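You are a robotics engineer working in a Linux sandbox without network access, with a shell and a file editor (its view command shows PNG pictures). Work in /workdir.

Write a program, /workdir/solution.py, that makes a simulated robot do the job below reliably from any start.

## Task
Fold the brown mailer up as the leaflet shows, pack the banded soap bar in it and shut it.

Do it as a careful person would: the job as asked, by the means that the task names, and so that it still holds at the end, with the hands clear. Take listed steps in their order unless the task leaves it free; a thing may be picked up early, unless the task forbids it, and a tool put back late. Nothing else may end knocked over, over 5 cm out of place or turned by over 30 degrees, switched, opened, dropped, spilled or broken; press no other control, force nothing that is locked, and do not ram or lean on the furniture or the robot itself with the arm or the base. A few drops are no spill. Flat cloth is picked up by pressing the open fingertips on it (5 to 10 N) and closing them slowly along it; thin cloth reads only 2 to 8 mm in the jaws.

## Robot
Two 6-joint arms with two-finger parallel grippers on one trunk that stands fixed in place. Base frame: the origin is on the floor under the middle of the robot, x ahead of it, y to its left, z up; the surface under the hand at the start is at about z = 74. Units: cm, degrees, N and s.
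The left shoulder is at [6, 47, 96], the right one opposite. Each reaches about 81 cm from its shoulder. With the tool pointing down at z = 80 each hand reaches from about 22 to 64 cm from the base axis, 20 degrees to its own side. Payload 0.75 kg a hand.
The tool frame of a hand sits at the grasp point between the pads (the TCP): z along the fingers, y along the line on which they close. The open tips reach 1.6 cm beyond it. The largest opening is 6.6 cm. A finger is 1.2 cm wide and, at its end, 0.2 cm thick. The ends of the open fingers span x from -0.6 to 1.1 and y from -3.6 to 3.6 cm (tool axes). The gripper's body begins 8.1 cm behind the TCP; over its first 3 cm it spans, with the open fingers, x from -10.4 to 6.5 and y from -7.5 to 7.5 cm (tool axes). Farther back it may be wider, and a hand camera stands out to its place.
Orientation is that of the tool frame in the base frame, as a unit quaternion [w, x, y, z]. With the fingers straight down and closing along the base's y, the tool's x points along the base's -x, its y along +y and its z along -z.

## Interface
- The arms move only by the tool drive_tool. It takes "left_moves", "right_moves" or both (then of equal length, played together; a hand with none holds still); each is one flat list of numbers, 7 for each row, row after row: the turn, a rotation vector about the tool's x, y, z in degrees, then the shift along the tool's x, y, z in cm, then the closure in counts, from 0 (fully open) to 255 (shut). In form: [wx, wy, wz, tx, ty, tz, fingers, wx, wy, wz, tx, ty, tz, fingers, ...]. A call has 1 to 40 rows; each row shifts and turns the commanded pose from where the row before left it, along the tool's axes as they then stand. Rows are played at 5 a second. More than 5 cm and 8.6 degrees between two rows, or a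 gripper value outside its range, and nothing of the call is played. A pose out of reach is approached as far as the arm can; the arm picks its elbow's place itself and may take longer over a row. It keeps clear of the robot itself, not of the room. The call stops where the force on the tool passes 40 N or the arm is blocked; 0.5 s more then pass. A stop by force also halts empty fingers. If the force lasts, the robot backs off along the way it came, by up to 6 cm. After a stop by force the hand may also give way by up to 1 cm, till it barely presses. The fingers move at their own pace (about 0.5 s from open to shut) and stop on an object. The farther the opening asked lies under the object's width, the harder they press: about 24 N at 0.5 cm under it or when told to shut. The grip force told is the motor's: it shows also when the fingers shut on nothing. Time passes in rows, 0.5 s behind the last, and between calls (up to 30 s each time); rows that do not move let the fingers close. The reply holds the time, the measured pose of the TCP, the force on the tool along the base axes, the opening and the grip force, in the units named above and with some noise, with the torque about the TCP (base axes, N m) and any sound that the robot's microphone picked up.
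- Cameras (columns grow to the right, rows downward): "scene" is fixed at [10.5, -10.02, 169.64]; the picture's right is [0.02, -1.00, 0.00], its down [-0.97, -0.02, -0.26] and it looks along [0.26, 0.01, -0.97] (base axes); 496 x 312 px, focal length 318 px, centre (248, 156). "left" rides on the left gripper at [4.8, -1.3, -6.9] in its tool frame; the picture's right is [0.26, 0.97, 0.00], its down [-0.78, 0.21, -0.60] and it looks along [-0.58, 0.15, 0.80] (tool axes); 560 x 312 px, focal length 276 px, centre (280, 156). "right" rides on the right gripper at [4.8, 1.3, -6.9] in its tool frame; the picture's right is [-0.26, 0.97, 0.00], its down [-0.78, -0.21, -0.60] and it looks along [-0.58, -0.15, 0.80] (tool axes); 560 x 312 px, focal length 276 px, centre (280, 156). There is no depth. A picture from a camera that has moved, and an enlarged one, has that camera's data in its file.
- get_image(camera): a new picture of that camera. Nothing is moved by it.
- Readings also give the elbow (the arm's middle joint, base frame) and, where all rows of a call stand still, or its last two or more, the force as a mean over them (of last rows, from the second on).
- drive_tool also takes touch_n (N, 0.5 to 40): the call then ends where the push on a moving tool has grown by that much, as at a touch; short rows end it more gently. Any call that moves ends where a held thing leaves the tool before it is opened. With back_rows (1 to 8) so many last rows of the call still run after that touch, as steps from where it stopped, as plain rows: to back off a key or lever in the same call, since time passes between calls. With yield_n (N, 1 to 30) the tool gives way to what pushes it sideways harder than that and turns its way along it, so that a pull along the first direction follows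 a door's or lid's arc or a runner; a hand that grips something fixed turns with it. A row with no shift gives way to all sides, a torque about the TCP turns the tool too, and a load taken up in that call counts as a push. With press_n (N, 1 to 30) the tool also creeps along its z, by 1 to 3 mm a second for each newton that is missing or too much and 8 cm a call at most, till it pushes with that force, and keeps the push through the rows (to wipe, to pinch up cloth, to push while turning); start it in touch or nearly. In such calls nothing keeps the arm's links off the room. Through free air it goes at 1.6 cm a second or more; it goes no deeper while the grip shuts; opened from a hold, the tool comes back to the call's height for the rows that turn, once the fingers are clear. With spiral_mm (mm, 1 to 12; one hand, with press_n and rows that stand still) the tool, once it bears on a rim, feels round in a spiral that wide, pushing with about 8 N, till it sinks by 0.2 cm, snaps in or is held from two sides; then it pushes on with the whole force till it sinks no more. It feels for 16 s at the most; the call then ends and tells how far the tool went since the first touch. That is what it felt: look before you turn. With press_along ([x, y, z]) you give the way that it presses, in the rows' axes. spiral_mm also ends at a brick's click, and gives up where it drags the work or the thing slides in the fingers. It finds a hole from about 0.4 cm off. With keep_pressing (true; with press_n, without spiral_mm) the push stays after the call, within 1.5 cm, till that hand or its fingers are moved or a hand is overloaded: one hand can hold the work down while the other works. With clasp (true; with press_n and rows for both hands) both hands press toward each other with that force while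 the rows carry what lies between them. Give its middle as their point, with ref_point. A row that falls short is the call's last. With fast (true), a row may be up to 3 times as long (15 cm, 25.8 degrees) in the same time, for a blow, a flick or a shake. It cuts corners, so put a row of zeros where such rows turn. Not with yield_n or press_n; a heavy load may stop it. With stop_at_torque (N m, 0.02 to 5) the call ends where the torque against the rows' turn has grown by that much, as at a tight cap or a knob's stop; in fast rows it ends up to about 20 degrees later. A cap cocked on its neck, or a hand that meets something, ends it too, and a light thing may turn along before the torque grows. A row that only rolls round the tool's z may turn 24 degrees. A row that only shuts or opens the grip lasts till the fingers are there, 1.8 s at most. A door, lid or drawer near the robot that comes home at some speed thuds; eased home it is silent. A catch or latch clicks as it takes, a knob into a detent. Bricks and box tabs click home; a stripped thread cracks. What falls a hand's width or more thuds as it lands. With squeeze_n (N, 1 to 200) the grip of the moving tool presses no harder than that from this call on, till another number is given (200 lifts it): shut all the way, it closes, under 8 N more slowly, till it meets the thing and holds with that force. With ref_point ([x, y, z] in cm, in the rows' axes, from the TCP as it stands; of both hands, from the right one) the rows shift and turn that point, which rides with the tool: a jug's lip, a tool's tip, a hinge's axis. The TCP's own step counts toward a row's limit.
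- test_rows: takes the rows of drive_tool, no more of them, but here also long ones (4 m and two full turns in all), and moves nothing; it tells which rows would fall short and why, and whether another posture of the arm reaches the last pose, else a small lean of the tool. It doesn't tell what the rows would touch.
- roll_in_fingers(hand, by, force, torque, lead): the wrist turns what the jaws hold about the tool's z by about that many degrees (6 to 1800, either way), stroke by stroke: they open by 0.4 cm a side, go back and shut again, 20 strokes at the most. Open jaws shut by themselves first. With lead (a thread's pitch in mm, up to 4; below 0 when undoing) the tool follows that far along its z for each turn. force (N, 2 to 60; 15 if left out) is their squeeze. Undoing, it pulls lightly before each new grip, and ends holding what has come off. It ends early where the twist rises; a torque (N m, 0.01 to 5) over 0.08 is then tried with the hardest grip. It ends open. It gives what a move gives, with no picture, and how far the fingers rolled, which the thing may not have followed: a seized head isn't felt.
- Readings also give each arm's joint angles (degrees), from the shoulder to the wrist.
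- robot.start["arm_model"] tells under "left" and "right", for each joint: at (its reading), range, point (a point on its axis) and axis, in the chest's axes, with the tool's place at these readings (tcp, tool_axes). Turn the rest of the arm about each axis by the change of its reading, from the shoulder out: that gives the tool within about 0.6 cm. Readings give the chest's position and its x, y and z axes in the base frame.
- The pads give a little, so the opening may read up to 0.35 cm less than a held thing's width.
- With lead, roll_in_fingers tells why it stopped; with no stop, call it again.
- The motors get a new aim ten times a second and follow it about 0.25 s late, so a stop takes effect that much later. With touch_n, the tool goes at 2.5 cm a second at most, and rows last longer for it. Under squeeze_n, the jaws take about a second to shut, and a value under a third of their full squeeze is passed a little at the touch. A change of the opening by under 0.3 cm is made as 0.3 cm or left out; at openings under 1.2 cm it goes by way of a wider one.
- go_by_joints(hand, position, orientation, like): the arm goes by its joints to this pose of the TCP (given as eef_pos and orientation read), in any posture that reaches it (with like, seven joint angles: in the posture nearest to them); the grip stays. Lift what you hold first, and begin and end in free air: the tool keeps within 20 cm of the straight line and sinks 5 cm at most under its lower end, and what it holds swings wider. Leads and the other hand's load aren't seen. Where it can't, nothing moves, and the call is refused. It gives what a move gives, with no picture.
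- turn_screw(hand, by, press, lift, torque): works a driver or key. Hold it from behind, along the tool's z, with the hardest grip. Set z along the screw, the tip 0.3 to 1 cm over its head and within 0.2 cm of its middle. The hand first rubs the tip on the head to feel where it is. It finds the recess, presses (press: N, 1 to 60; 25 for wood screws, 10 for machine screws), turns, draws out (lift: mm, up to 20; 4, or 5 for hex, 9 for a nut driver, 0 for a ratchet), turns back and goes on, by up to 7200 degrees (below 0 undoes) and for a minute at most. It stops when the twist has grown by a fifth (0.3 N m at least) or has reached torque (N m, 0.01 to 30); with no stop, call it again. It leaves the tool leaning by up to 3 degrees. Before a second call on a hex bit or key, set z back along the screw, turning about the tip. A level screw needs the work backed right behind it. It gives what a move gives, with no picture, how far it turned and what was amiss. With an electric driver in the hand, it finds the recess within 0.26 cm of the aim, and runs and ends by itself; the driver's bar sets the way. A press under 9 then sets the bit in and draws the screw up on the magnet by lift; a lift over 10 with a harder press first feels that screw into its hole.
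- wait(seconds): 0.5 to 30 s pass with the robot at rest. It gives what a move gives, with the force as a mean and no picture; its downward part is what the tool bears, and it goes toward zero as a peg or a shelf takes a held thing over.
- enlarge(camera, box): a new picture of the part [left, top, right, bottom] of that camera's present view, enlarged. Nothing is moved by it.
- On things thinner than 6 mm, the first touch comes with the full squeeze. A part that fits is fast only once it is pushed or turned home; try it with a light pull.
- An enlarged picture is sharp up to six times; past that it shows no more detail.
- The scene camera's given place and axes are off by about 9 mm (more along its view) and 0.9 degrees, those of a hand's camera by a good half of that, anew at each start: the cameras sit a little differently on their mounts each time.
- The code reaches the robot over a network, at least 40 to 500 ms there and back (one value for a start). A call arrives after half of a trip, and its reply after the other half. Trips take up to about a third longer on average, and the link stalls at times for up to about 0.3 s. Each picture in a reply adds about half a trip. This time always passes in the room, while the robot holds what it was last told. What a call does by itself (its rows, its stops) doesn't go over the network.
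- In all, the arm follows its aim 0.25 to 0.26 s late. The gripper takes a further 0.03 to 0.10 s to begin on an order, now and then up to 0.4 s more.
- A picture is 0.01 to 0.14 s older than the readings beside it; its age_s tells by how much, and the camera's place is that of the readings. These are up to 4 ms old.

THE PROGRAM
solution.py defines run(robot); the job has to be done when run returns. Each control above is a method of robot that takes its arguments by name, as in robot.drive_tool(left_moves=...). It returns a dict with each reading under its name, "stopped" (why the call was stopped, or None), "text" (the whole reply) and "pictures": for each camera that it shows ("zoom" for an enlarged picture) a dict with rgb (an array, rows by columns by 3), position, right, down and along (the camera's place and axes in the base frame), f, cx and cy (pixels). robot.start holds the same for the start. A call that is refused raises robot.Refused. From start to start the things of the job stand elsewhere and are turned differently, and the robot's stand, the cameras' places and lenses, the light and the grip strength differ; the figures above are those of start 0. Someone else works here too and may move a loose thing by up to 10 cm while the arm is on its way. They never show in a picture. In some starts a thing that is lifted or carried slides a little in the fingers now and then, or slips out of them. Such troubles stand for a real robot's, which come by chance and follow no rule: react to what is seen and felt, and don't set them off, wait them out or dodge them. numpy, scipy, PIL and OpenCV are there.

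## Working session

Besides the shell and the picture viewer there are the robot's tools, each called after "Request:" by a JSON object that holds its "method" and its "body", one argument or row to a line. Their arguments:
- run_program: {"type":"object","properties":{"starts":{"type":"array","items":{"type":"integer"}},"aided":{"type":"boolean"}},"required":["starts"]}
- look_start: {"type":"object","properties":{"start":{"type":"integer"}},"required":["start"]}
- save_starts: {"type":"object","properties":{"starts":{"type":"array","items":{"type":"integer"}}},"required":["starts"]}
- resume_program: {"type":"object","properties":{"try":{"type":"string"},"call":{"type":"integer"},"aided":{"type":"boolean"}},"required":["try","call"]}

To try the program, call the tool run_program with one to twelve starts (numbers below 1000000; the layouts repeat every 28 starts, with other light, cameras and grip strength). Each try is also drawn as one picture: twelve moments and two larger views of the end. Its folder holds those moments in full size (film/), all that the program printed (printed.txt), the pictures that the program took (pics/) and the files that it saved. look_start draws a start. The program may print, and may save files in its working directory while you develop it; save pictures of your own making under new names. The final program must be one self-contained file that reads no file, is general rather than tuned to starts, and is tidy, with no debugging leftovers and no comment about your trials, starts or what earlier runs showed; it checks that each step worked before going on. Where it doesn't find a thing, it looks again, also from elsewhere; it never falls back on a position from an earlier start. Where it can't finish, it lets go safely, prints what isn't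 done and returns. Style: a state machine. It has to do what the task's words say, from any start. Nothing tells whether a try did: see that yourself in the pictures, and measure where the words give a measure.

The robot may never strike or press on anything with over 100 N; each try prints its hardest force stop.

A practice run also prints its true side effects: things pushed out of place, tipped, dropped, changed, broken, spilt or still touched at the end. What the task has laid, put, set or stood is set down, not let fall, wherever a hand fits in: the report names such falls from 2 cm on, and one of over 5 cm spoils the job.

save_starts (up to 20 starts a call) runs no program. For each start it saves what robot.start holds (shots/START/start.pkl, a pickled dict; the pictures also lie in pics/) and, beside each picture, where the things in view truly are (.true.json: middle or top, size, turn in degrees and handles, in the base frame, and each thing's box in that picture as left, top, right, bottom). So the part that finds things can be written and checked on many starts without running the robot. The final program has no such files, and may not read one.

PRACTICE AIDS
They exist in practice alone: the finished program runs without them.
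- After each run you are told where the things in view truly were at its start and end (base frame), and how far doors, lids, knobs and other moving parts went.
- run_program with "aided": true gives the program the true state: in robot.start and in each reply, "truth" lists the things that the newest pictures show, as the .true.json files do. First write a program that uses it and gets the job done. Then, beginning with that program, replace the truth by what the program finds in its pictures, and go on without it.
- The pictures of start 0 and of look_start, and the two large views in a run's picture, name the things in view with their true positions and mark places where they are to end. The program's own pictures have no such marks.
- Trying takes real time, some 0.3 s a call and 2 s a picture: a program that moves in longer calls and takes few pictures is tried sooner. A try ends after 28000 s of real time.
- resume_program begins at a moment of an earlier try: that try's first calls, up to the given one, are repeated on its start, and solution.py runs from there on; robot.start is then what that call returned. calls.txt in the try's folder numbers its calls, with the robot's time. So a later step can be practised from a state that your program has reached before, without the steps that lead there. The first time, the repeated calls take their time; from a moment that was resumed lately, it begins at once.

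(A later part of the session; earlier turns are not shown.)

```bash
cd /workdir && cat dev/core.py dev/box.py
```

```text
import re
from collections import Counter, namedtuple
from contextlib import suppress

import cv2
import numpy as np
from scipy import ndimage
from scipy.optimize import least_squares
from scipy.spatial.transform import Rotation

HANDS = ("left", "right")
SIDE = {"left": 1, "right": -1}
TABLE = 74.0
UP = np.array([0.0, 0.0, 1.0])


class Trouble(Exception):
    """A step did not come out as it should; it may be tried again."""


class Lost(Exception):
    """The job cannot go on."""


# ---------------------------------------------------------------- geometry

def vec(*values):
    return np.array(values, float)


def unit(v):
    v = np.asarray(v, float)
    return v / np.linalg.norm(v)


def cross(a, b):
    return a[..., [1, 2, 0]] * b[..., [2, 0, 1]] - a[..., [2, 0, 1]] * b[..., [1, 2, 0]]


def turn(rotvec):
    """Rotation matrix of a rotation vector given in degrees."""
    x, y, z = rotvec
    size = (x * x + y * y + z * z) ** 0.5
    if size < 1e-9:
        return np.eye(3)
    k = np.array([[0, -z, y], [z, 0, -x], [-y, x, 0]]) / size
    angle = np.radians(size)
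    return np.eye(3) + np.sin(angle) * k + (1 - np.cos(angle)) * (k @ k)


def rotvec(R):
    """Rotation vector, in degrees, of a rotation matrix."""
    v = vec(R[2, 1] - R[1, 2], R[0, 2] - R[2, 0], R[1, 0] - R[0, 1]) / 2
    sine, cosine = np.sqrt(v @ v), (R[0, 0] + R[1, 1] + R[2, 2] - 1) / 2
    if cosine < -0.9:
        return np.degrees(Rotation.from_matrix(R).as_rotvec())
    return np.degrees(v * (np.arctan2(sine, cosine) / sine if sine > 1e-9 else 1.0))


def rx(a):
    return turn((a, 0, 0))


def ry(a):
    return turn((0, a, 0))


def rz(a):
    return turn((0, 0, a))


def sin(a):
    return np.sin(np.radians(a))


def cos(a):
    return np.cos(np.radians(a))


def wrap(a):
    return (a + 180.0) % 360.0 - 180.0


def tool_axes(z, x):
    """Tool frame with the fingers along z and its x axis as near to x as can be."""
    z = unit(z)
    x = np.asarray(x, float)
    x = unit(x - z * (x @ z))
    return np.column_stack([x, cross(z, x), z])


def lean(forward, sideways):
    """Direction of fingers that point down, tipped this far ahead and to the left (degrees)."""
    size = np.hypot(forward, sideways)
    return vec(forward * sin(size) / max(size, 1e-9), sideways * sin(size) / max(size, 1e-9), -cos(size))


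def slanted(name, tilt, bearing, roll):
    """Axes of a hand whose fingers lean by `tilt` ahead (bearing 0) or toward the other hand's side (90)."""
    s = SIDE[name]
    return tool_axes(lean(tilt * cos(bearing), -s * tilt * sin(bearing)), (-1, 0, 0)) @ rz(s * roll)


DOWN = tool_axes((0, 0, -1), (-1, 0, 0))


# ---------------------------------------------------------------- arms

JOINTS = [0, 1, 3, 4, 5, 6]
FRICTION = vec(0.15, 0.75, 0.25, 0.15, 0.25, 0.15)       # lag of each joint, degrees
STIFFNESS = vec(43, 265, 227, 10.4, 37, 10.4) * 1.5      # N m / rad
FULL_GAP = 6.6
OPEN, SHUT = 0, 255
TIP = vec(0.45, 0.0, 1.6)                                # end of the shut fingers, tool axes


def finger_tip(finger, gap=FULL_GAP):
    """End of the pad of the finger on the tool's +y (1) or -y (-1) side."""
    return TIP + vec(0, finger * gap / 2, 0)


def closure(gap):
    return float(np.clip(SHUT * (1 - gap / FULL_GAP), OPEN, SHUT))


class Aim:
    """Where the tool point `at` is to be, the tool's axes, the closure, and the push there (N)."""

    def __init__(self, point, R, grip=None, at=TIP, push=(0, 0, 0)):
        self.point, self.R, self.grip = np.array(point, float), R, grip
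        self.at, self.push = np.array(at, float), np.array(push, float)

    @property
    def tcp(self):
        return self.point - self.R @ self.at

    def but(self, shift=(0, 0, 0), **changes):
        fields = dict(point=self.point + shift, R=self.R, grip=self.grip, at=self.at, push=self.push)
        return Aim(**{**fields, **changes})


class Arm:
    """One arm: its kinematics, its calibration, and what it was last told."""

    def __init__(self, name, start):
        model = start["arm_model"][name]
        chest = vec(*start["chest position"])
        self.name = name
        self.zero = vec(*model["at"])[JOINTS]
        self.limits = np.array(model["range"], float)[JOINTS]
        self.axes = np.array([unit(model["axis"][j]) for j in JOINTS])
        self.points = np.array(model["point"], float)[JOINTS] + chest
        self.home = (vec(*model["tcp"]) + chest, Rotation.from_matrix(np.array(model["tool_axes"]).T).as_matrix())
        self.offsets, self.shift = np.zeros(6), np.zeros(3)     # true angles and base against the readings
        self.bias, self.friction = np.zeros(6), FRICTION.copy()  # what a command has to lead by
        self.read(start)
        self.command = self.chain(self.q)[:2]
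        self.aim = Aim(*self.pose(), OPEN, at=(0, 0, 0))
        self.goal = self.q.copy()

    def read(self, reply):
        w, x, y, z = reply[self.name + "_orientation"]
        angles = vec(*reply[self.name + "_joint angles"])[JOINTS]
        self.q = self.solve(vec(*reply[self.name + "_eef_pos"]), Rotation.from_quat([x, y, z, w]).as_matrix(), angles)
        self.gap = reply[self.name + "_finger_gap"]
        self.force = vec(*reply[self.name + "_ft_force"])  #DEV

    def correct(self, offsets, shift):
        self.offsets, self.shift = offsets, shift
        self.rest()

    def rest(self):
        """Take the place where the hand is for its aim."""
        self.goal, self.aim = self.q.copy(), Aim(*self.pose(), self.aim.grip, at=(0, 0, 0))

    def chain(self, q):
        R, t = np.eye(3), np.zeros(3)
        axes, points = np.empty((6, 3)), np.empty((6, 3))
        for j in range(6):
            axes[j], points[j] = R @ self.axes[j], R @ self.points[j] + t
            R = R @ turn(self.axes[j] * (q[j] - self.zero[j]))
            t = points[j] - R @ self.points[j]
        return R @ self.home[0] + t, R @ self.home[1], axes, points

    def solve(self, p, R, q):
        q = np.array(q, float)
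        for _ in range(30):
            p1, R1, axes, points = self.chain(q)
            error = np.concatenate([p - p1, 20 * np.radians(rotvec(R @ R1.T))])
            if error @ error < 1e-5:
                break
            J = np.vstack([cross(axes, p1 - points).T, 20 * axes.T])
            step = np.linalg.solve(J.T @ J + 0.01 * np.eye(6), J.T @ error)
            q += np.degrees(step * min(1.0, 0.4 / max(np.abs(step).max(), 1e-9)))
        return q

    def pose(self, q=None):
        """True pose of the TCP at these joint readings."""
        p, R = self.chain((self.q if q is None else q) + self.offsets)[:2]
        return p + self.shift, R

    def where(self, at=None):
        p, R = self.pose()
        return p + R @ (self.aim.at if at is None else at)

    def miss(self):
        """From the aim to where its tool point truly is."""
        return self.where() - self.aim.point

    def posture(self, p, R):
        """Rough joint angles for a pose: elbow up, wrist bent downward."""
        wrist = p - 20 * R[:, 2] - self.points[1]
        reach = np.linalg.norm(wrist)
        half = np.degrees(np.arccos(min(reach / 60.6, 1.0)))
        rise = np.degrees(np.arcsin(wrist[2] / reach))
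        q = vec(np.degrees(np.arctan2(wrist[1], wrist[0])) * self.axes[0, 2], 78.7 - rise - half, 2 * half + 11.3, 0, 0, 0)
        axes = self.chain(q)[2]
        forearm = unit(axes[3] * np.sign(axes[3] @ wrist))
        under = cross(axes[4], forearm)
        q[3] = np.degrees(np.arctan2(R[:, 2] @ cross(axes[3], under), R[:, 2] @ under))
        q[4] = np.degrees(np.arccos(np.clip(R[:, 2] @ forearm, -1, 1)))
        _, bent, axes, _ = self.chain(q)
        q[5] = rotvec(R @ bent.T) @ axes[5]
        return q

    def readings_for(self, p, R, near=None):
        seed = self.posture(p - self.shift, R) if near is None else near + self.offsets
        q = self.solve(p - self.shift, R, seed) - self.offsets
        beyond = (q < self.limits[:, 0] + 2) | (q > self.limits[:, 1] - 2)
        if beyond.any() or np.linalg.norm(self.pose(q)[0] - p) > 0.1:
            raise Trouble(f"the {self.name} hand does not reach {np.round(p, 1)}")
        return q

    def reaches(self, aim):
        """Whether the hand gets there with the elbow still bent."""
        try:
            return self.readings_for(aim.tcp, aim.R)[2] > 42
        except Trouble:
            return False

    def give(self, q, at, push):
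        """How far the joints yield to their own weight and to a push at a tool point (degrees)."""
        p, R, axes, points = self.chain(q)
        levers = cross(axes, p + R @ at - points) / 100
        sag = cross(axes, p - 10 * R[:, 2] - points)[:, 2] * vec(0, 0.017, 0.02, 0.04, 0.05, 0)
        return np.degrees(levers @ push / STIFFNESS) + sag


class Hands:
    """Both arms, driven along true poses with their friction and sag made up for."""

    def __init__(self, robot):
        self.robot = robot
        self.arms = {name: Arm(name, robot.start) for name in HANDS}
        for arm in self.arms.values():
            arm.bias = -arm.give(arm.q, TIP, np.zeros(3))
        self.clicks = 0

    def __getitem__(self, name):
        return self.arms[name]

    def take(self, reply):
        self.reply = reply
        self.clicks += "click" in reply.get("heard", "")
        for arm in self.arms.values():
            arm.read(reply)

    def _trace(self, ways, step):
        """Joint readings, tool point, push and closure for every row of the ways."""
        rows = {name: [] for name in ways}
        last = {name: self[name].aim for name in ways}
        q = {name: self[name].goal for name in ways}
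        for i in range(max(len(way) for way in ways.values())):
            legs, count = {}, 1
            for name, way in ways.items():
                a, b = last[name], way[min(i, len(way) - 1)]
                b = b.but(grip=a.grip) if b.grip is None else b
                begin, swing = a.tcp + a.R @ b.at, rotvec(a.R.T @ b.R)
                legs[name], last[name] = (a, b, begin, swing), b
                count = max(count, np.linalg.norm(b.point - begin) / step, np.linalg.norm(swing) / min(6.5, 6 * step),
                            np.linalg.norm(b.push - a.push) / 8)
            count = int(np.ceil(count - 1e-6))
            for name, (a, b, begin, swing) in legs.items():
                for f in np.arange(1, count + 1) / count:
                    R = a.R @ turn(swing * f)
                    q[name] = self[name].readings_for(begin + (b.point - begin) * f - R @ b.at, R, q[name])
                    rows[name].append((q[name], b.at, a.push + (b.push - a.push) * f, a.grip + (b.grip - a.grip) * f))
        return rows, last

    def _shorten(self, commands):
        """The same commands with rows put in wherever one would step too far."""
        short = {name: [] for name in commands}
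        last = {name: self[name].command for name in commands}
        for row in zip(*commands.values()):
            steps = {name: (p - last[name][0], rotvec(last[name][1].T @ R), grip) for name, (p, R, grip) in zip(commands, row)}
            count = int(max(max(np.linalg.norm(shift) / 4.8, np.linalg.norm(swing) / 8.4) for shift, swing, _ in steps.values())) + 1
            for name, (shift, swing, grip) in steps.items():
                p, R = last[name]
                short[name] += [(p + shift * f, R @ turn(swing * f), grip) for f in np.arange(1, count + 1) / count]
                last[name] = short[name][-1][:2]
        return short

    def _play(self, commands, **options):
        """Send commanded poses (p, R, closure), as many for each hand, as rows."""
        commands = self._shorten(commands)
        first, count = 0, len(next(iter(commands.values())))
        while first < count:
            moves, end = {}, min(first + 40, count)
            for name, poses in commands.items():
                (p0, R0), flat = self[name].command, []
                for p, R, grip in poses[first:end]:
                    flat += [*rotvec(R0.T @ R), *(R0.T @ (p - p0)), grip]
                    p0, R0 = p, R
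                moves[name + "_moves"] = [float(v) for v in flat]
            self.take(self.robot.drive_tool(**moves, **options))
            stop = self.reply["stopped"] or ""
            row = re.search(r"row (\d+).*held thing left", stop)     # card that gives way between the fingers stops a call too
            first = min(first + max(int(row[1]), 1), end) if row else end
            for name, poses in commands.items():
                self[name].command = poses[first - 1][:2]
            if stop and not (row and self.agree()):
                for arm in self.arms.values():
                    arm.command = arm.chain(arm.q)[:2]
                raise Trouble(stop)
            if "out of reach" in self.reply["text"]:
                raise Trouble("a pose was out of reach")

    def agree(self):
        """Make the robot's commanded poses the ones kept here (a stop resets those of both hands); tells whether it could."""
        try:
            for name in HANDS:
                p, R = self[name].command
                x, y, z, w = map(float, Rotation.from_matrix(R).as_quat())
                self.take(self.robot.go_by_joints(hand=name, position=[float(v) for v in p], orientation=[w, x, y, z]))
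        except self.robot.Refused:
            return False
        return True

    def slacken(self):
        """Stop pushing, and take the places where the hands are for their aims."""
        for arm in self.arms.values():
            arm.rest()
        self.move({name: self[name].aim for name in HANDS}, free=False)

    def _follow(self, rows, last, free, dwell, **options):
        commands, slip = {}, {}
        for name, trace in rows.items():
            arm, poses = self[name], []
            before, slip[name] = arm.q if free else arm.goal, np.zeros(6)
            for q, at, push, grip in trace:
                slip[name] = np.clip(slip[name] + (q - before) / 0.05, -1, 1)
                rest, before = q + arm.bias + arm.give(q, at, push), q
                poses.append((*arm.chain(rest + arm.friction * slip[name])[:2], grip))
            commands[name] = poses + poses[-1:] * dwell + [(*arm.chain(rest)[:2], grip)]
        self._play(commands, **options)
        for name, trace in rows.items():
            arm = self[name]
            arm.aim, arm.goal = last[name], trace[-1][0]
            if free:
                short = np.clip(arm.goal - arm.q, -1.0, 1.0)
                arm.bias += 0.35 * short
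                arm.friction = np.clip(arm.friction + 0.15 * short * slip[name], 0.3 * FRICTION, 2.5 * FRICTION)

    def move(self, ways, step=2.5, free=True, dwell=1, **options):
        """Move each named hand straight through its aims, `step` cm a row. In free air the miss is learnt."""
        ways = {name: [way] if isinstance(way, Aim) else list(way) for name, way in ways.items()}
        self._follow(*self._trace(ways, step), free, dwell, **options)

    def travel(self, ways):
        """Swing each named hand through its aims by the joints."""
        ways = {name: [way] if isinstance(way, Aim) else list(way) for name, way in ways.items()}
        rows, last = {name: [] for name in ways}, {name: self[name].aim for name in ways}
        q = {name: self[name].goal for name in ways}
        for i in range(max(len(way) for way in ways.values())):
            legs, count = {}, 1
            for name, way in ways.items():
                arm, a, b = self[name], last[name], way[min(i, len(way) - 1)]
                last[name] = b = b.but(grip=a.grip) if b.grip is None else b
                legs[name] = (q[name], arm.readings_for(b.tcp, b.R), a.grip, b)
                q[name] = legs[name][1]
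                poses = [arm.chain(v)[:2] for v in np.linspace(*legs[name][:2], 9)]
                for (p0, R0), (p1, R1) in zip(poses, poses[1:]):
                    count = max(count, 8 * np.linalg.norm(p1 - p0) / 3.0, 8 * np.linalg.norm(rotvec(R0.T @ R1)) / 6.5)
            count = int(np.ceil(count))
            for name, (begin, end, grip, b) in legs.items():
                rows[name] += [(begin + (end - begin) * f, b.at, np.zeros(3), grip + (b.grip - grip) * f)
                               for f in np.arange(1, count + 1) / count]
        self._follow(rows, last, True, 1)

    def settle(self, *names):
        """Bring hands that stand in free air onto their aims. Nothing is learnt from a hand that something holds up."""
        biases = {name: self[name].bias.copy() for name in names}
        for count in range(6):
            off = [name for name in names if 0.12 < np.linalg.norm(self[name].miss()) < (np.inf if count < 3 else 0.5)]
            if not off:
                break
            self.move({name: self[name].aim for name in off})
        for name in names:
            if np.linalg.norm(self[name].miss()) > 0.5:
                print("held up", name, self[name].miss(), self.reply["clock"])  #DEV
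                self[name].bias = biases[name]


# ---------------------------------------------------------------- the mailer

CARD = 0.3


def _panels():
    """name: (parent, a point on its crease, the way out across the crease, outline) on the flat blank."""
    def across(*half):
        return [*half, *[(x, -y) for x, y in half[::-1]]]

    def along(*half):
        return [*half, *[(-x, y) for x, y in half[::-1]]]

    panels = {
        "base": (None, (-5.15, 0), (1, 0), across((-5.15, 8.82), (5.14, 8.82))),
        "front": ("base", (-5.15, 0), (-1, 0), across((-9.9, 0.4), (-10.6, 1.0), (-10.6, 8.55), (-5.15, 8.55))),
        "back": ("base", (5.14, 0), (1, 0), across((5.14, 8.55), (10.65, 8.55))),
        "lid": ("back", (10.65, 0), (1, 0), across((10.65, 7.8), (20.61, 7.8))),
        "tuck": ("lid", (20.61, 0), (1, 0), across((20.61, 7.3), (23.6, 7.3), (24.5, 7.05), (25.2, 6.4), (25.45, 5.5))),
    }
    ear = [(5.5, 8.5), (5.5, 12.95), (5.85, 13.3), (8.85, 13.3), (10.3, 10.7), (10.45, 8.5)]
    wing = [(10.8, 7.72), (10.9, 8.2), (11.4, 9.3), (12.3, 10.35), (13.6, 11.4), (15.25, 12.38), (18.35, 12.38), (20.05, 7.72)]
    for side, s in SIDE.items():
        for name, parent, crease, outline in (
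                ("front ear", "front", 8.5, [(-x, y) for x, y in ear]),
                ("back ear", "back", 8.5, ear),
                ("wing", "lid", 7.72, wing),
                ("outer", "base", 8.82, along((-5.25, 8.82), (-5.25, 14.34))),
                ("top", f"{side} outer", 14.34, along((-4.92, 14.34), (-4.92, 15.01))),
                ("inner", f"{side} top", 15.01, along((-4.89, 15.01), (-4.6, 20.38), (-0.95, 20.38), (-0.9, 20.68)))):
            panels[f"{side} {name}"] = (parent, (0, s * crease), (0, s), [(x, s * y) for x, y in outline])
    return panels


def _rims(spacing=0.5):
    """Points along the panels' edges: which panel, where on the blank, and the way out there."""
    rims = []
    for index, (*_, outline) in enumerate(PANELS.values()):
        corners = np.array([(x, y, 0.0) for x, y in outline])
        sense = np.sign(cross(corners, np.roll(corners, -1, 0))[:, 2].sum())
        for a, b in zip(corners, np.roll(corners, -1, 0)):
            length = np.linalg.norm(b - a)
            if length > 1.0:
                way = unit(b - a)
                rims += [(index, a + way * t, sense * cross(way, UP)) for t in np.linspace(0.3, length - 0.3, int(length / spacing))]
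    return [np.array(column) for column in zip(*rims)]


PANELS = _panels()
RIM_PANEL, RIM_SPOT, RIM_OUT = _rims()
LOCKED = (90.0, 81.0, 99.0)     # outer wall, top and inner wall of a side whose tab is in its slot


def side_folds(side, outer, top, inner):
    return {f"{side} outer": outer, f"{side} top": top, f"{side} inner": inner}


def locked_folds(side):
    return {**side_folds(side, *LOCKED), **dict.fromkeys(("front", "back", f"{side} front ear", f"{side} back ear"), 89.0)}


class Mailer:
    """Where the mailer's base lies, and how far each crease is folded."""

    def __init__(self, x, y, yaw, folds=None):
        self.centre, self.yaw = vec(x, y, TABLE), yaw
        self.folds = {**dict.fromkeys(PANELS, 0.0), **(folds or {})}

    @property
    def place(self):
        return vec(*self.centre[:2], self.yaw)

    def locked(self, panel):
        """Whether a side wall whose tab is in its slot holds this panel fast."""
        return any(panel in locked_folds(side) and side_folds(side, *LOCKED).items() <= self.folds.items() for side in HANDS)

    def frame(self, panel="base", folds=None):
        """Rotation and shift that take points of the flat blank to where that panel has them."""
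        parent, crease, out, _ = PANELS[panel]
        R, t = self.frame(parent, folds) if parent else (rz(self.yaw), self.centre)
        angle = (folds or {}).get(panel, self.folds[panel])
        fold, pivot = turn((out[1] * angle, -out[0] * angle, 0)), vec(*crease, CARD / 2)
        return R @ fold, t + R @ (pivot - fold @ pivot)

    def point(self, x, y, z, panel="base", folds=None):
        R, t = self.frame(panel, folds)
        return t + R @ vec(x, y, z)

    def way(self, x, y, z):
        return rz(self.yaw) @ vec(x, y, z)

    def axes(self, z, x):
        return tool_axes(self.way(*z), self.way(*x))

    def points(self, panels, spots):
        """Where spots of the blank are now, given the numbers of their panels."""
        R, t = map(np.array, zip(*map(self.frame, PANELS)))
        return np.einsum("nij,nj->ni", R[panels], spots) + t[panels]

    def faces(self):
        """Corners of both faces of every panel."""
        for panel, (*_, outline) in PANELS.items():
            R, t = self.frame(panel)
            for z in (0.0, CARD):
                yield np.array([(x, y, z) for x, y in outline]) @ R.T + t
```

```bash
cd /workdir && cat dev/see.py dev/dbg.py; cat mk.py res.py
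```

```text
# ---------------------------------------------------------------- seeing

EDGE = 23.5     # about this far to the left the work top meets a wooden table


def camera_pose(picture):
    """Place and axes (right, down, along) of a camera as its picture gives them."""
    axes = np.column_stack([picture[key] for key in ("right", "down", "along")])
    return vec(*picture["position"]), Rotation.from_matrix(axes).as_matrix()


def nudged(pose, change):
    """A pose shifted along (cm) and turned about (degrees) its own axes."""
    p, R = pose
    return p + R @ change[:3], R @ turn(change[3:])


def chained(first, second):
    return first[0] + first[1] @ second[0], first[1] @ second[1]


def between(first, second):
    """The second pose in the frame of the first."""
    return first[1].T @ (second[0] - first[0]), first[1].T @ second[1]


class View:
    """A picture, the pose that it was taken from, and what its colours say. Brown left of `edge` is no card."""

    def __init__(self, picture, pose, edge=EDGE):
        self.pose, self.f, self.middle = pose, picture["f"], vec(picture["cx"], picture["cy"])
        rgb = cv2.GaussianBlur(picture["rgb"].astype(np.float32), (0, 0), 0.8)
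        unclipped = rgb[rgb.max(2) < 250]
        white = np.median(unclipped[unclipped[:, 2] >= np.percentile(unclipped[:, 2], 85)], axis=0)
        red, green, blue = np.moveaxis(rgb / white + 0.02, 2, 0)
        warmth, tint, light = np.log(red / blue), np.log(green / np.sqrt(red * blue)), (red + green + blue) / 3
        self.brown = red - blue
        self.card = ((warmth > 0.25) & (np.abs(tint) < 0.2)).astype(np.float32)
        self.bare = ((self.card == 0) & (light > 0.4)).astype(np.float32)
        self.green = (np.log(green / red) > 0.14) & (tint > 0.07) & (light > 0.2)
        rows, columns = np.indices(light.shape) + 0.5
        x, y, _ = np.moveaxis(self.ground(np.dstack([columns, rows])), 2, 0)
        self.evidence = (self.card * ((x > 12) & (x < 64) & (y > -36) & (y < edge)) - self.bare).astype(np.float32)

    def project(self, points, pose=None):
        p, R = pose or self.pose
        q = (points - p) @ R
        return self.middle + self.f * q[..., :2] / np.maximum(q[..., 2:], 1.0)

    def ground(self, pixels, height=TABLE):
        """Where the rays through these pixels meet a level plane."""
        p, R = self.pose
        rays = (pixels - self.middle) / self.f @ R[:, :2].T + R[:, 2]
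        return p + rays * (height - p[2]) / np.minimum(rays[..., 2:], -1e-3)

    @staticmethod
    def sample(image, pixels):
        return ndimage.map_coordinates(image, [pixels[..., 1] - 0.5, pixels[..., 0] - 0.5], order=1)

    def mask(self, box):
        """The pixels that the mailer covers."""
        mask = np.zeros(self.card.shape, np.uint8)
        for corners in box.faces():
            cv2.fillPoly(mask, [np.clip((self.project(corners) - 0.5) * 16, -1e5, 1e5).astype(np.int32)], 1, shift=4)
        return mask

    def contour(self, box):
        """Points on the mailer's outline in this view: their panels, spots, pixels and outward normals."""
        low, high, ahead, out = (self.project(box.points(RIM_PANEL, RIM_SPOT + step))
                                 for step in (0, CARD * UP, 0.1 * cross(UP, RIM_OUT), 0.1 * RIM_OUT))
        normals = (ahead - low)[:, ::-1] * (1, -1)
        normals *= (np.sign((normals * (out - low)).sum(1)) / (np.linalg.norm(normals, axis=1) + 1e-9))[:, None]
        upper = (((high - low) * normals).sum(1) > 0)[:, None]
        pixels, mask = np.where(upper, high, low), self.mask(box).astype(np.float32)
        keep = ((pixels > 4) & (pixels < vec(*mask.shape[::-1]) - 4)).all(1) & (np.linalg.norm(ahead - low, axis=1) > 0.1)
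        for step in (2.0, 4.0):
            keep &= self.sample(mask, pixels + step * normals) < 0.3
        return RIM_PANEL[keep], (RIM_SPOT + upper * CARD * UP)[keep], pixels[keep], normals[keep]

    def edges(self, pixels, normals, reach):
        """How far along each normal, within `reach` pixels, card gives way to bare ground (nan: nowhere)."""
        steps = np.arange(-2 * int(reach) - 6, 2 * int(reach) + 7) / 2
        line = pixels[:, None] + normals[:, None] * steps[:, None]
        brown, card, bare = (self.sample(image, line) for image in (self.brown, self.card, self.bare))
        fall = np.maximum(brown[:, 4:-8] - brown[:, 8:-4], 0)
        steps = steps[6:-6]
        merit = fall * card[:, :-12] * bare[:, 12:] * (1 - 0.4 * np.abs(steps) / reach)
        best = merit.argmax(1)
        weights = np.maximum(fall - 0.5 * fall[np.arange(len(best)), best, None], 0) * (np.abs(steps - steps[best, None]) < 1.2)
        return np.where(merit.max(1) > 0.03, weights @ steps / (weights.sum(1) + 1e-9), np.nan)

    def scale(self, box):
        """Pixels to the cm at the mailer."""
        return self.f / np.linalg.norm(box.centre - self.pose[0])


def search(box, views, reach, swing, step=1.0):
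    """The mailer moved, by up to `reach` cm and `swing` degrees, to where its outline suits the views best."""
    offsets = np.arange(-reach, reach + 1e-6, step)
    shifts = np.array([(x, y, 0) for x in offsets for y in offsets])
    yaws = np.arange(-swing, swing + 1e-6, 4 * step)
    scores = np.zeros((len(yaws), len(shifts)))
    for view in views:
        panels, spots, pixels, normals = (column[::3] for column in view.contour(box))
        points = box.points(panels, spots)
        depths = (points - view.pose[0]) @ view.pose[1][:, 2]
        outward = normals @ view.pose[1][:, :2].T * (depths / view.f * view.scale(box) * 0.7 * step)[:, None]
        for i, yaw in enumerate(yaws):
            for sign in (1, -1):
                moved = (points - sign * outward - box.centre) @ rz(yaw).T + box.centre
                scores[i] += sign * view.sample(view.evidence, view.project(moved + shifts[:, None])).sum(1)
    i, k = np.unravel_index(scores.argmax(), scores.shape)
    return Mailer(*(box.place + (*shifts[k, :2], yaws[i])), box.folds)


def align(views, build, leeway, reaches=(1.2, 0.9, 0.6, 0.4, 0.3, 0.3)):
    """Fit the mailer's outline to the views.

    `build` makes a mailer and the views' poses from numbers that stray from zero by about `leeway`.
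    Gives the best numbers, and how many points of the outline were met of how many that were in sight."""
    leeway, x = np.asarray(leeway, float), np.zeros(len(leeway))
    for reach in reaches:
        box, poses = build(x)
        matches, seen = [], 0
        for view, pose in zip(views, poses):
            view.pose = pose
            panels, spots, pixels, normals = view.contour(box)
            offsets = view.edges(pixels, normals, max(reach * view.scale(box), 2))
            found = np.isfinite(offsets)
            seen += (found | (view.sample(np.abs(view.evidence), pixels + 3 * normals) > 0.5)).sum()
            matches.append((panels[found], spots[found], (pixels + normals * offsets[:, None])[found], normals[found] / view.scale(box)))

        def misses(numbers):
            trial, trial_poses = build(numbers)
            return np.concatenate([((view.project(trial.points(panels, spots), pose) - pixels) * normals).sum(1)
                                   for view, pose, (panels, spots, pixels, normals) in zip(views, trial_poses, matches)])
        miss = misses(x)
        slopes = np.column_stack([(misses(x + step) - miss) * 100 for step in np.diag(leeway / 100)])
        change = np.zeros(len(x))
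        for _ in range(4):
            weights = 1 / ((0.25 * reach + 0.1) ** 2 * (1 + ((miss + slopes @ change) / (0.25 * reach)) ** 2))
            change = -np.linalg.solve(slopes.T * weights @ slopes + np.eye(len(x)), slopes.T * weights @ miss + x / leeway)
        x = x + change * leeway
    for view, pose in zip(views, build(x)[1]):
        view.pose = pose
    return x, int((np.abs(miss + slopes @ change) < 0.15).sum()), int(seen)


def locate_camera(view, box):
    """Correct a view's pose by the flat blank; tells whether the blank was seen well enough for that."""
    seeming = search(box, [view], 6, 12)
    back = rz(box.yaw - seeming.yaw)
    guess = box.centre + back @ (view.pose[0] - seeming.centre), back @ view.pose[1]
    _, met, seen = align([view], lambda x: (box, [nudged(guess, x)]), [1.5] * 3 + [3] * 3, (1.5, 1.2, 0.9, 0.6, 0.4, 0.3, 0.2, 0.2))
    return met > max(50, 0.7 * seen)


def follow(box, views, panels=()):
    """The mailer's place and the folds of these panels as the views have them, and the share of its outline that fits."""
    poses, count = [view.pose for view in views], 3 + len(panels)

    def build(x):
        folds = {**box.folds, **{panel: box.folds[panel] + change for panel, change in zip(panels, x[3:])}}
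        return Mailer(*(box.place + x[:3]), folds), [nudged(pose, vec(0, 0, 0, *x[count + 3 * i:][:3])) for i, pose in enumerate(poses)]
    x, met, seen = align(views, build, [2, 2, 5] + [8] * len(panels) + [0.15] * 3 * len(views))
    for view, pose in zip(views, poses):
        view.pose = pose
    return build(x)[0], met / max(seen, 60)


def likeliest(box, views, choices):
    """Of these sets of folds, the one with which the mailer covers the most card and the least bare ground."""
    def merit(folds):
        trial = Mailer(*box.place, {**box.folds, **folds})
        covered = sum(view.evidence[view.mask(trial) > 0].sum() / view.scale(box) ** 2 for view in views)
        return covered - 0.02 * sum(abs(angle - box.folds[panel]) for panel, angle in folds.items())
    return max(choices, key=merit)


def possible_folds(part):
    """The ways in which a panel, or a whole side wall, may stand."""
    if part in HANDS:
        loose = [(outer, curl / 2, curl / 2) for outer in range(0, 75, 10) for curl in range(0, 130, 30)]
        return [*(side_folds(part, *angles) for angles in loose), locked_folds(part)]
    low, high = {"lid": (-65, 95), "tuck": (0, 130)}.get(part, (-25, 115) if " " in part else (0, 110))
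    return [{part: float(angle)} for angle in range(low, high + 1, 5)]


def track(box, views, parts=(), reach=12, swing=24):
    """Find the mailer again, these parts newly folded; gives it and the share of its outline that fits."""
    for step in (1.0, 0.5):
        box = search(box, views, reach, swing, step)
        for part in parts:
            if not box.locked(part):
                box.folds.update(likeliest(box, views, possible_folds(part)))
        free = [panel for panel, angle in box.folds.items() if abs(angle) > 2 and not box.locked(panel)]
        box, fit = follow(box, views, free)
        reach, swing = 1.0, 2.0
    return box, fit


def table_edge(views):
    """How far to the left the work top reaches before the higher wooden table begins."""
    x, y = np.meshgrid(np.arange(24.0, 56.0), np.arange(12.0, 36.0, 0.25), indexing="ij")
    ends = []
    for view in views:
        pixels = view.project(np.dstack([x, y, np.full(x.shape, TABLE)]))
        bare, wood = (view.sample(image, pixels) > 0.5 for image in (view.bare, view.card))
        last = bare[:, :-16] & bare[:, 2:-14] & wood[:, 12:-4] & wood[:, 16:]
        ends += [y[0, 2:-14][row].max() for row in last if row.any()]
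    return np.median(ends) if len(ends) > 8 else EDGE


SOAP = vec(10.5, 5.1, 3.0)
CUBE = np.array([(x, y, z) for x in (-0.5, 0.5) for y in (-0.5, 0.5) for z in (0, 1)])
Soap = namedtuple("Soap", "centre yaw size miss")


def find_soap(views):
    """Fit the soap bar, lying on any of its faces, to the green in the views; None if there is none."""
    blobs = []
    for view in views:
        count, labels, stats, _ = cv2.connectedComponentsWithStats(cv2.morphologyEx(view.green.astype(np.uint8), cv2.MORPH_OPEN, np.ones((2, 2))))
        rows, columns = np.nonzero((labels > 0) & (stats[labels, cv2.CC_STAT_AREA] > 12))
        pixels = np.column_stack([columns, rows]) + 0.5
        spots = view.ground(pixels, TABLE + 2.5)
        near = (np.abs(spots[:, :2] - (38, -12)) < (26, 36)).all(1)
        if near.sum() > 40:
            near &= np.linalg.norm(spots - np.median(spots[near], axis=0), axis=1) < 11
            blobs.append((view, pixels[near], spots[near]))
    if not blobs:
        return None
    ways = np.array([(cos(a), sin(a)) for a in range(0, 360, 15)]).T
    spots = max((spots for *_, spots in blobs), key=len)
    (x, y), (first, second), heading = cv2.minAreaRect(spots[:, :2].astype(np.float32))

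    def misses(place, size):
        corners = CUBE * size @ rz(place[2]).T + (*place[:2], TABLE)
        beyond = [((view.project(corners) @ ways).max(0) - (pixels @ ways).max(0) - 1) * np.linalg.norm(corners[0] - view.pose[0]) / view.f
                  for view, pixels, _ in blobs]
        return np.concatenate(beyond) - 0.2
    fits = [(least_squares(misses, (x, y, heading + 90 * (second > first)), args=(size,), loss="soft_l1", f_scale=0.15), size)
            for size in (SOAP, SOAP[[0, 2, 1]], SOAP[[1, 2, 0]])]
    fit, size = min(fits, key=lambda pair: pair[0].cost * pair[1][2])
    return Soap(vec(*fit.x[:2], TABLE), (fit.x[2] + 90) % 180 - 90, size, np.median(np.abs(fit.fun)))


def soap_in_place(soap, view):
    """Whether the green that a close view shows lies where the soap bar was found."""
    corners = CUBE * (soap.size + (2.0, 1.0, 0.2)) @ rz(soap.yaw).T + soap.centre
    outline = cv2.fillConvexPoly(np.zeros(view.green.shape, np.uint8), cv2.convexHull(view.project(corners).astype(np.int32)), 1)
    pixels = np.argwhere(view.green)
    near = pixels[np.linalg.norm(view.ground(pixels[:, ::-1] + 0.5) - soap.centre, axis=1) < 16]
    return outline[tuple(near.T)].sum() > max(1500, 0.97 * len(near))


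def soap_inside(box, views):
    """Whether the soap bar is seen lying in the tray."""
    spots = np.concatenate([view.ground(np.argwhere(view.green)[:, ::-1] + 0.5, TABLE + CARD + SOAP[2]) for view in views])
    spots = np.abs((spots - box.centre) @ rz(box.yaw))
    near, within = (spots[:, :2] < (16, 20)).all(1).sum(), (spots[:, :2] < (5.0, 8.0)).all(1).sum()
    return within > max(80, 0.9 * near)


# How the hands are held to look at the mailer: (lean, bearing, roll)
WATCH, LOW = (10, 70, 70), (36, 88, 88)
STANCES = ((15, 55, 0), (25, 55, -60), (50, 90, -150), (50, 120, -30), (35, 90, 0), (50, 120, 0), (35, 90, 30),
           (25, 90, 150), (35, 20, -150), (35, 0, 150), (25, 0, 120))
# How far an arm may be off its readings: joints (degrees), base (cm), camera mount (cm, degrees)
ARM_LEEWAY = vec(0.7, 0.4, 0.6, 2.5, 2.5, 1.5, 0.8, 0.3, 0.15, 0.5, 0.5, 0.5, 0.6, 0.6, 0.6)


class Eyes:
    """The three cameras, and where they truly are."""

    def __init__(self, robot, hands):
        self.robot, self.hands = robot, hands
        pictures = robot.start["pictures"]
        self.given = {name: between(hands[name].pose(), camera_pose(pictures[name])) for name in HANDS}
        self.mounts = dict(self.given)
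        self.scene, self.edge = View(pictures["scene"], camera_pose(pictures["scene"])), EDGE

    def hand_view(self, name):
        arm, picture = self.hands[name], self.robot.get_image(camera=name)["pictures"][name]
        arm.q = arm.solve(*chained(camera_pose(picture), between(self.given[name], (np.zeros(3), np.eye(3)))), arm.q)
        return View(picture, chained(arm.pose(), self.mounts[name]), self.edge)

    def scene_view(self, middle, radius):
        """The scene camera's view, enlarged to what lies within `radius` of a point."""
        size = vec(*self.scene.card.shape[::-1])
        half = np.minimum(size / size[1] * radius * self.scene.f / np.linalg.norm(middle - self.scene.pose[0]), size / 2)
        centre = np.clip(self.scene.project(middle), half, size - half)
        reply = self.robot.enlarge(camera="scene", box=[int(round(v)) for v in (*(centre - half), *(centre + half))])
        return View(reply["pictures"]["zoom"], self.scene.pose, self.edge)

    def views(self, box):
        return [*map(self.hand_view, HANDS), self.scene_view(box.point(3, 0, 4), 24)]

    def stance(self, name, stance, target, distance):
        """Aim of an open hand whose camera has the target a little above its fingertips."""
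        R, (offset, axes) = slanted(name, *stance), self.given[name]
        return Aim(target - R @ (distance * axes @ unit((0, -0.2, 1)) + offset), R, OPEN, at=(0, 0, 0))

    def sightings(self, name, box):
        """Joint readings and true camera poses of a hand that looks at the flat blank from all round."""
        found = []
        for stance in STANCES:
            self.hands.travel({name: self.stance(name, stance, np.clip(box.point(3, 0, 0), (30, -9, 0), (42, 4, TABLE)), 24)})
            view = self.hand_view(name)
            if locate_camera(view, box):
                found.append((self.hands[name].q, view.pose))
        return found

    def calibrate(self, box, sightings):
        """Fit both arms and the blank's place to the sightings, leaving out those that disagree; gives the blank."""
        def unpack(x):
            return Mailer(*(box.place + 3 * x[:3])), dict(zip(HANDS, x[3:].reshape(2, -1) * ARM_LEEWAY))

        def misses(x):
            blank, arms = unpack(x)
            rows = []
            for name, errors in arms.items():
                for q, pose in sightings[name]:
                    p, R = self.hands[name].chain(q + errors[:6])[:2]
                    p, R = chained((p + errors[6:9], R), nudged(self.given[name], errors[9:]))
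                    true_p, true_R = chained((blank.centre, rz(blank.yaw)), between((box.centre, rz(box.yaw)), pose))
                    rows.append([*(p - true_p + 18 * (R - true_R)[:, 2]), *(0.3 * rotvec(R @ true_R.T))])
            return np.array(rows)
        x = np.zeros(33)
        while True:
            x = least_squares(lambda x: np.append(misses(x) / 0.1, x), x, loss="soft_l1", f_scale=2.0).x
            sizes = np.linalg.norm(misses(x)[:, :3], axis=1)
            print("   sizes", sizes.round(2))  #DEV
            if sizes.max() < 0.4:
                break
            name, index = [(name, i) for name in HANDS for i in range(len(sightings[name]))][sizes.argmax()]
            del sightings[name][index]
            if len(sightings[name]) < 7:
                raise Trouble("the views of the blank do not agree")
        blank, arms = unpack(x)
        for name, errors in arms.items():
            self.hands[name].correct(errors[:6], errors[6:9])
            self.mounts[name] = nudged(self.given[name], errors[9:])
        return blank

# ---------------------------------------------------------------- development aids
import pickle, time, base64, zlib, traceback
from PIL import Image
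np.set_printoptions(precision=2,suppress=True,linewidth=200,legacy='1.25')
NAMES={'front wall':'front','back wall':'back','lid':'lid','tuck flap':'tuck'}
for _s in HANDS: NAMES.update({f'{_s} outer wall':f'{_s} outer',f'{_s} wall top':f'{_s} top',f'{_s} inner wall':f'{_s} inner',f'{_s} lid wing':f'{_s} wing',f'{_s} front ear':f'{_s} front ear',f'{_s} back ear':f'{_s} back ear'})
def short(k): return k if ' ' not in k else k[0].upper()+''.join(w[0] for w in k.split()[1:])
OUT=open('out.txt','w')
_take0=Hands.take
def _take(h,reply):
    _take0(h,reply); x={k:v for k,v in reply.items() if (not k.startswith(('left','right','chest','text','truth','pictures','clock','stops so')) and v) or 'reach' in k}
    if x: print('   !!',reply['clock'],str(x)[:230],file=OUT,flush=True)
Hands.take=_take
def fl(f):
    lock={s:abs(f.get(f'{s} outer',90)-90)<3 and 76<f.get(f'{s} top',81)<90 and abs(f.get(f'{s} inner',99)-97)<8 for s in HANDS}
    return ' '.join(f'{short(k)}={v:.0f}' for k,v in sorted(f.items()) if abs(v)>2.5 and not(k.split()[0] in HANDS and 'wing' not in k and lock[k.split()[0]] and f.get(k.split()[0]+' top',0)>70))
_init=View.__init__
def _keep(v,*a): _init(v,*a); v.raw=a
View.__init__=_keep
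class Spy:
    def __init__(s,robot): s.r=robot; s.start=robot.start; s.Refused=robot.Refused; s.truth=[]
    def __getattr__(s,k):
        def call(**a):
            r=getattr(s.r,k)(**a); s.truth+=r.get('truth',[]); return r
        return call
class Dev(Job):
    """the job with the truth logged beside it"""
    def __init__(s,robot,state=None):
        robot=Spy(robot); s.n=0; s.things={}; s.frame0=None
        if state:
            s.robot=robot; d=pickle.loads(zlib.decompress(base64.b64decode(state)))
            s.hands=Hands.__new__(Hands); s.hands.robot=robot; s.hands.arms={}; s.hands.clicks=0
            for h,v in d['arms'].items():
                a=Arm.__new__(Arm); a.__dict__.update(v); a.aim=Aim(**v['aim']); s.hands.arms[h]=a
            s.box=Mailer(0,0,0); s.box.__dict__.update(d['box']); s.__dict__.update(d['job']); s.views=[]
            e=s.eyes=Eyes.__new__(Eyes); e.__dict__.update(d['eyes'][0]); e.robot=robot; e.hands=s.hands; e.scene=View.__new__(View); e.scene.__dict__.update(d['eyes'][1]); e.scene.card=np.zeros((312,496))
            return
        Job.__init__(s,robot); robot.truth+=robot.start.get('truth',[])
    def say(s,*a): print(*a,file=OUT,flush=True)
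    def save(s,tag):
        arms={h:{**a.__dict__,'aim':{k:getattr(a.aim,k) for k in('point','R','grip','at','push')}} for h,a in s.hands.arms.items()}
        job={k:v for k,v in s.__dict__.items() if k not in('robot','hands','box','eyes','views')}
        eyes=({k:v for k,v in s.eyes.__dict__.items() if k not in('robot','hands','scene')},{k:getattr(s.eyes.scene,k) for k in('pose','f','middle')})
        s.hands.take(s.robot.wait(seconds=0.5))
        if s.box: open(f'state_{tag}.txt','w').write(f"{s.hands.reply['clock']} "+base64.b64encode(zlib.compress(pickle.dumps(dict(eyes=eyes,arms=arms,box=s.box.__dict__,job=job)))).decode())
    def mine(s,xy,yaw):
        true,est=s.frame0; d=est[2]-true[2]; return vec(*(est[:2]+rz(d)[:2,:2]@(vec(*xy[:2])-true[:2])),yaw+d)
    def fresh(s,last=48):
        T={t['name']:t for t in s.robot.truth[-last:]}; s.things.update({t['name']:t for t in s.robot.truth}); s.robot.truth=[]
        folds={NAMES[k[13:]]:t['now'] for k,t in T.items() if k[13:] in NAMES}; m=T.get('brown mailer'); pl=None
        if m and s.frame0: pl=s.mine(m['centre'],m['yaw']+90); pl[2]=(pl[2]+90)%180-90
        return pl,folds,m and m['tilt']
    def anchor(s):
        s.fresh(); t=s.things.get('brown mailer')
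        if t: true=vec(*t['centre'][:2],(t['yaw']+180)%180-90); s.frame0=(true,s.box.place); s.say('   frame off',s.box.place-true)
    def soap(s):
        s.fresh(); t=s.things.get('banded soap bar')
        return t and s.frame0 and (s.mine(t['centre'],t['yaw']),t['centre'][2],t['tilt'])
    def seen(s,box,fit,parts):
        s.n+=1; pl,folds,tilt=s.fresh()
        pickle.dump(dict(views=[v.raw for v in s.views],expected=(s.box.place,dict(s.box.folds)),parts=parts,seen=(box.place,box.folds),true=(pl,folds)),open(f'look_{s.n:03d}.pkl','wb'))
        err={k:v-folds[k] for k,v in box.folds.items() if k in folds and abs(v-folds[k])>5}
        s.say(f'[{s.n}] look {s.hands.reply["clock"]:.0f}s',box.place.round(1),f'fit {fit:.2f}',fl(box.folds),'| off',None if pl is None else (box.place-pl).round(1),f'TILT {tilt}' if tilt else '',' '.join(f'{short(k)}{v:+.0f}' for k,v in err.items()))
    def note(s,tag,*names,force=False):
        if not s.box: return
        txt=' '.join(f'{n[0]} miss {s.hands[n].miss().round(1)} F {np.round(s.hands[n].force).astype(int)} gap {s.hands[n].gap}'+(f' q {s.hands[n].q.round().astype(int)} dq {(s.hands[n].q-s.hands[n].goal).round(1)}' if np.linalg.norm(s.hands[n].miss())>0.9 and tag!='pried' else '') for n in names)
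        if QUIET and not force: return s.say('  .',tag,txt)
        s.n+=1; v=s.eyes.scene_view(s.box.point(3,0,4),15); Image.fromarray(v.raw[0]['rgb']).save(f'v_{s.n:03d}_{tag}.png'); pl,folds,tilt=s.fresh(16)
        s.say(f'  .{s.n}',tag,txt,'|',None if pl is None else (pl-s.box.place).round(1),f'TILT {tilt}' if tilt else '',fl(folds))
    def begin(s,task,tries):
        index=list(STATES).index(task)
        if s.box and not s.resumed: s.save(f'{index}'+' abcdefgh'[tries].strip())
        s.resumed=False; s.say('==',index,task,f'(try {tries})' if tries else '')
def run(robot):
    global TRIES
    index,blob=STATE[min(STATE,key=lambda t:abs(t-robot.start['clock']))] if STATE else (FIRST,None)
    job,last,TRIES=Dev(robot,blob),LAST if LAST>=0 else index-LAST-1,MAXTRIES
    agenda=list(STATES)[index:last+1]; job.resumed=bool(STATE)
    if STATE and index in(12,): job.look('lid')
    try:
        work_through(job,agenda)
        if not agenda: job.save(f'{last+1}')
    except (Lost,Trouble,robot.Refused) as trouble:
        job.say('END',repr(trouble),traceback.format_exc()[-600:])
    job.say('RESULT',list(STATES).index(agenda[0]) if agenda else last+1,f'{job.hands.reply["clock"]:.0f}s')
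#!/usr/bin/env python3
"""mk.py final | mk.py [RUN:STATE [LAST]]  -> solution.py   (Q=1: no pictures at notes)"""
import sys,os,glob,py_compile,re
os.chdir('/workdir'); state=None; first=0; last=18
src=''.join(open(f'dev/{f}.py').read() for f in('core','box','see','task'))
if sys.argv[1:]==['final']:
    src=open('dev/head.txt').read()+''.join(l for l in src.splitlines(True) if '#DEV' not in l)
else:
    if len(sys.argv)>1 and ':' in sys.argv[1]:
        state={}
        for item in sys.argv[1].split(','):
            r,st=item.split(':'); d=glob.glob(f'runs/{r}')[0]; clock,blob=open(f'{d}/state_{st}.txt').read().split(); state[float(clock)]=(int(re.match(r'\d+',st)[0]),blob)
            c=min((abs(float(l.split()[1])-float(clock)),int(l.split()[0])) for l in open(f'{d}/calls.txt') if l.split()[3]=='wait')
            print('resume',d,'call',c)
    if len(sys.argv)>2: last=sys.argv[2]
    src+=open('dev/dbg.py').read()+f'FIRST,LAST={first},{last}\nSTATE={state!r}\nQUIET={bool(os.environ.get("Q"))}\nMAXTRIES={os.environ.get("T","TRIES")}\n'
open('solution.py','w').write(src); py_compile.compile('solution.py')
#!/usr/bin/env python3
"""res.py [RUN]: retries, troubles and result of each start of a run"""
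import sys,glob,re,os
runs=sorted(glob.glob('/workdir/runs/*')); n=sys.argv[1] if len(sys.argv)>1 else os.path.basename(runs[-1])[:3]
for d in sorted(glob.glob(f'/workdir/runs/{n}*')):
    print('#',os.path.basename(d))
    if not os.path.exists(d+'/out.txt'): print(open(d+'/printed.txt').read()); continue
    L=open(d+'/out.txt').read().splitlines(); last=''
    for i,l in enumerate(L):
        if l.startswith('['): last=l
        if '(try' in l: print('   ',last[:170]); print(l)
        elif l.startswith(('TROUBLE','END','   calibrated')) or ('!!' in l and 'click' not in l): print(l[:170])
        elif l.startswith('RESULT'): print('   ',last[:170]); print(l)
```

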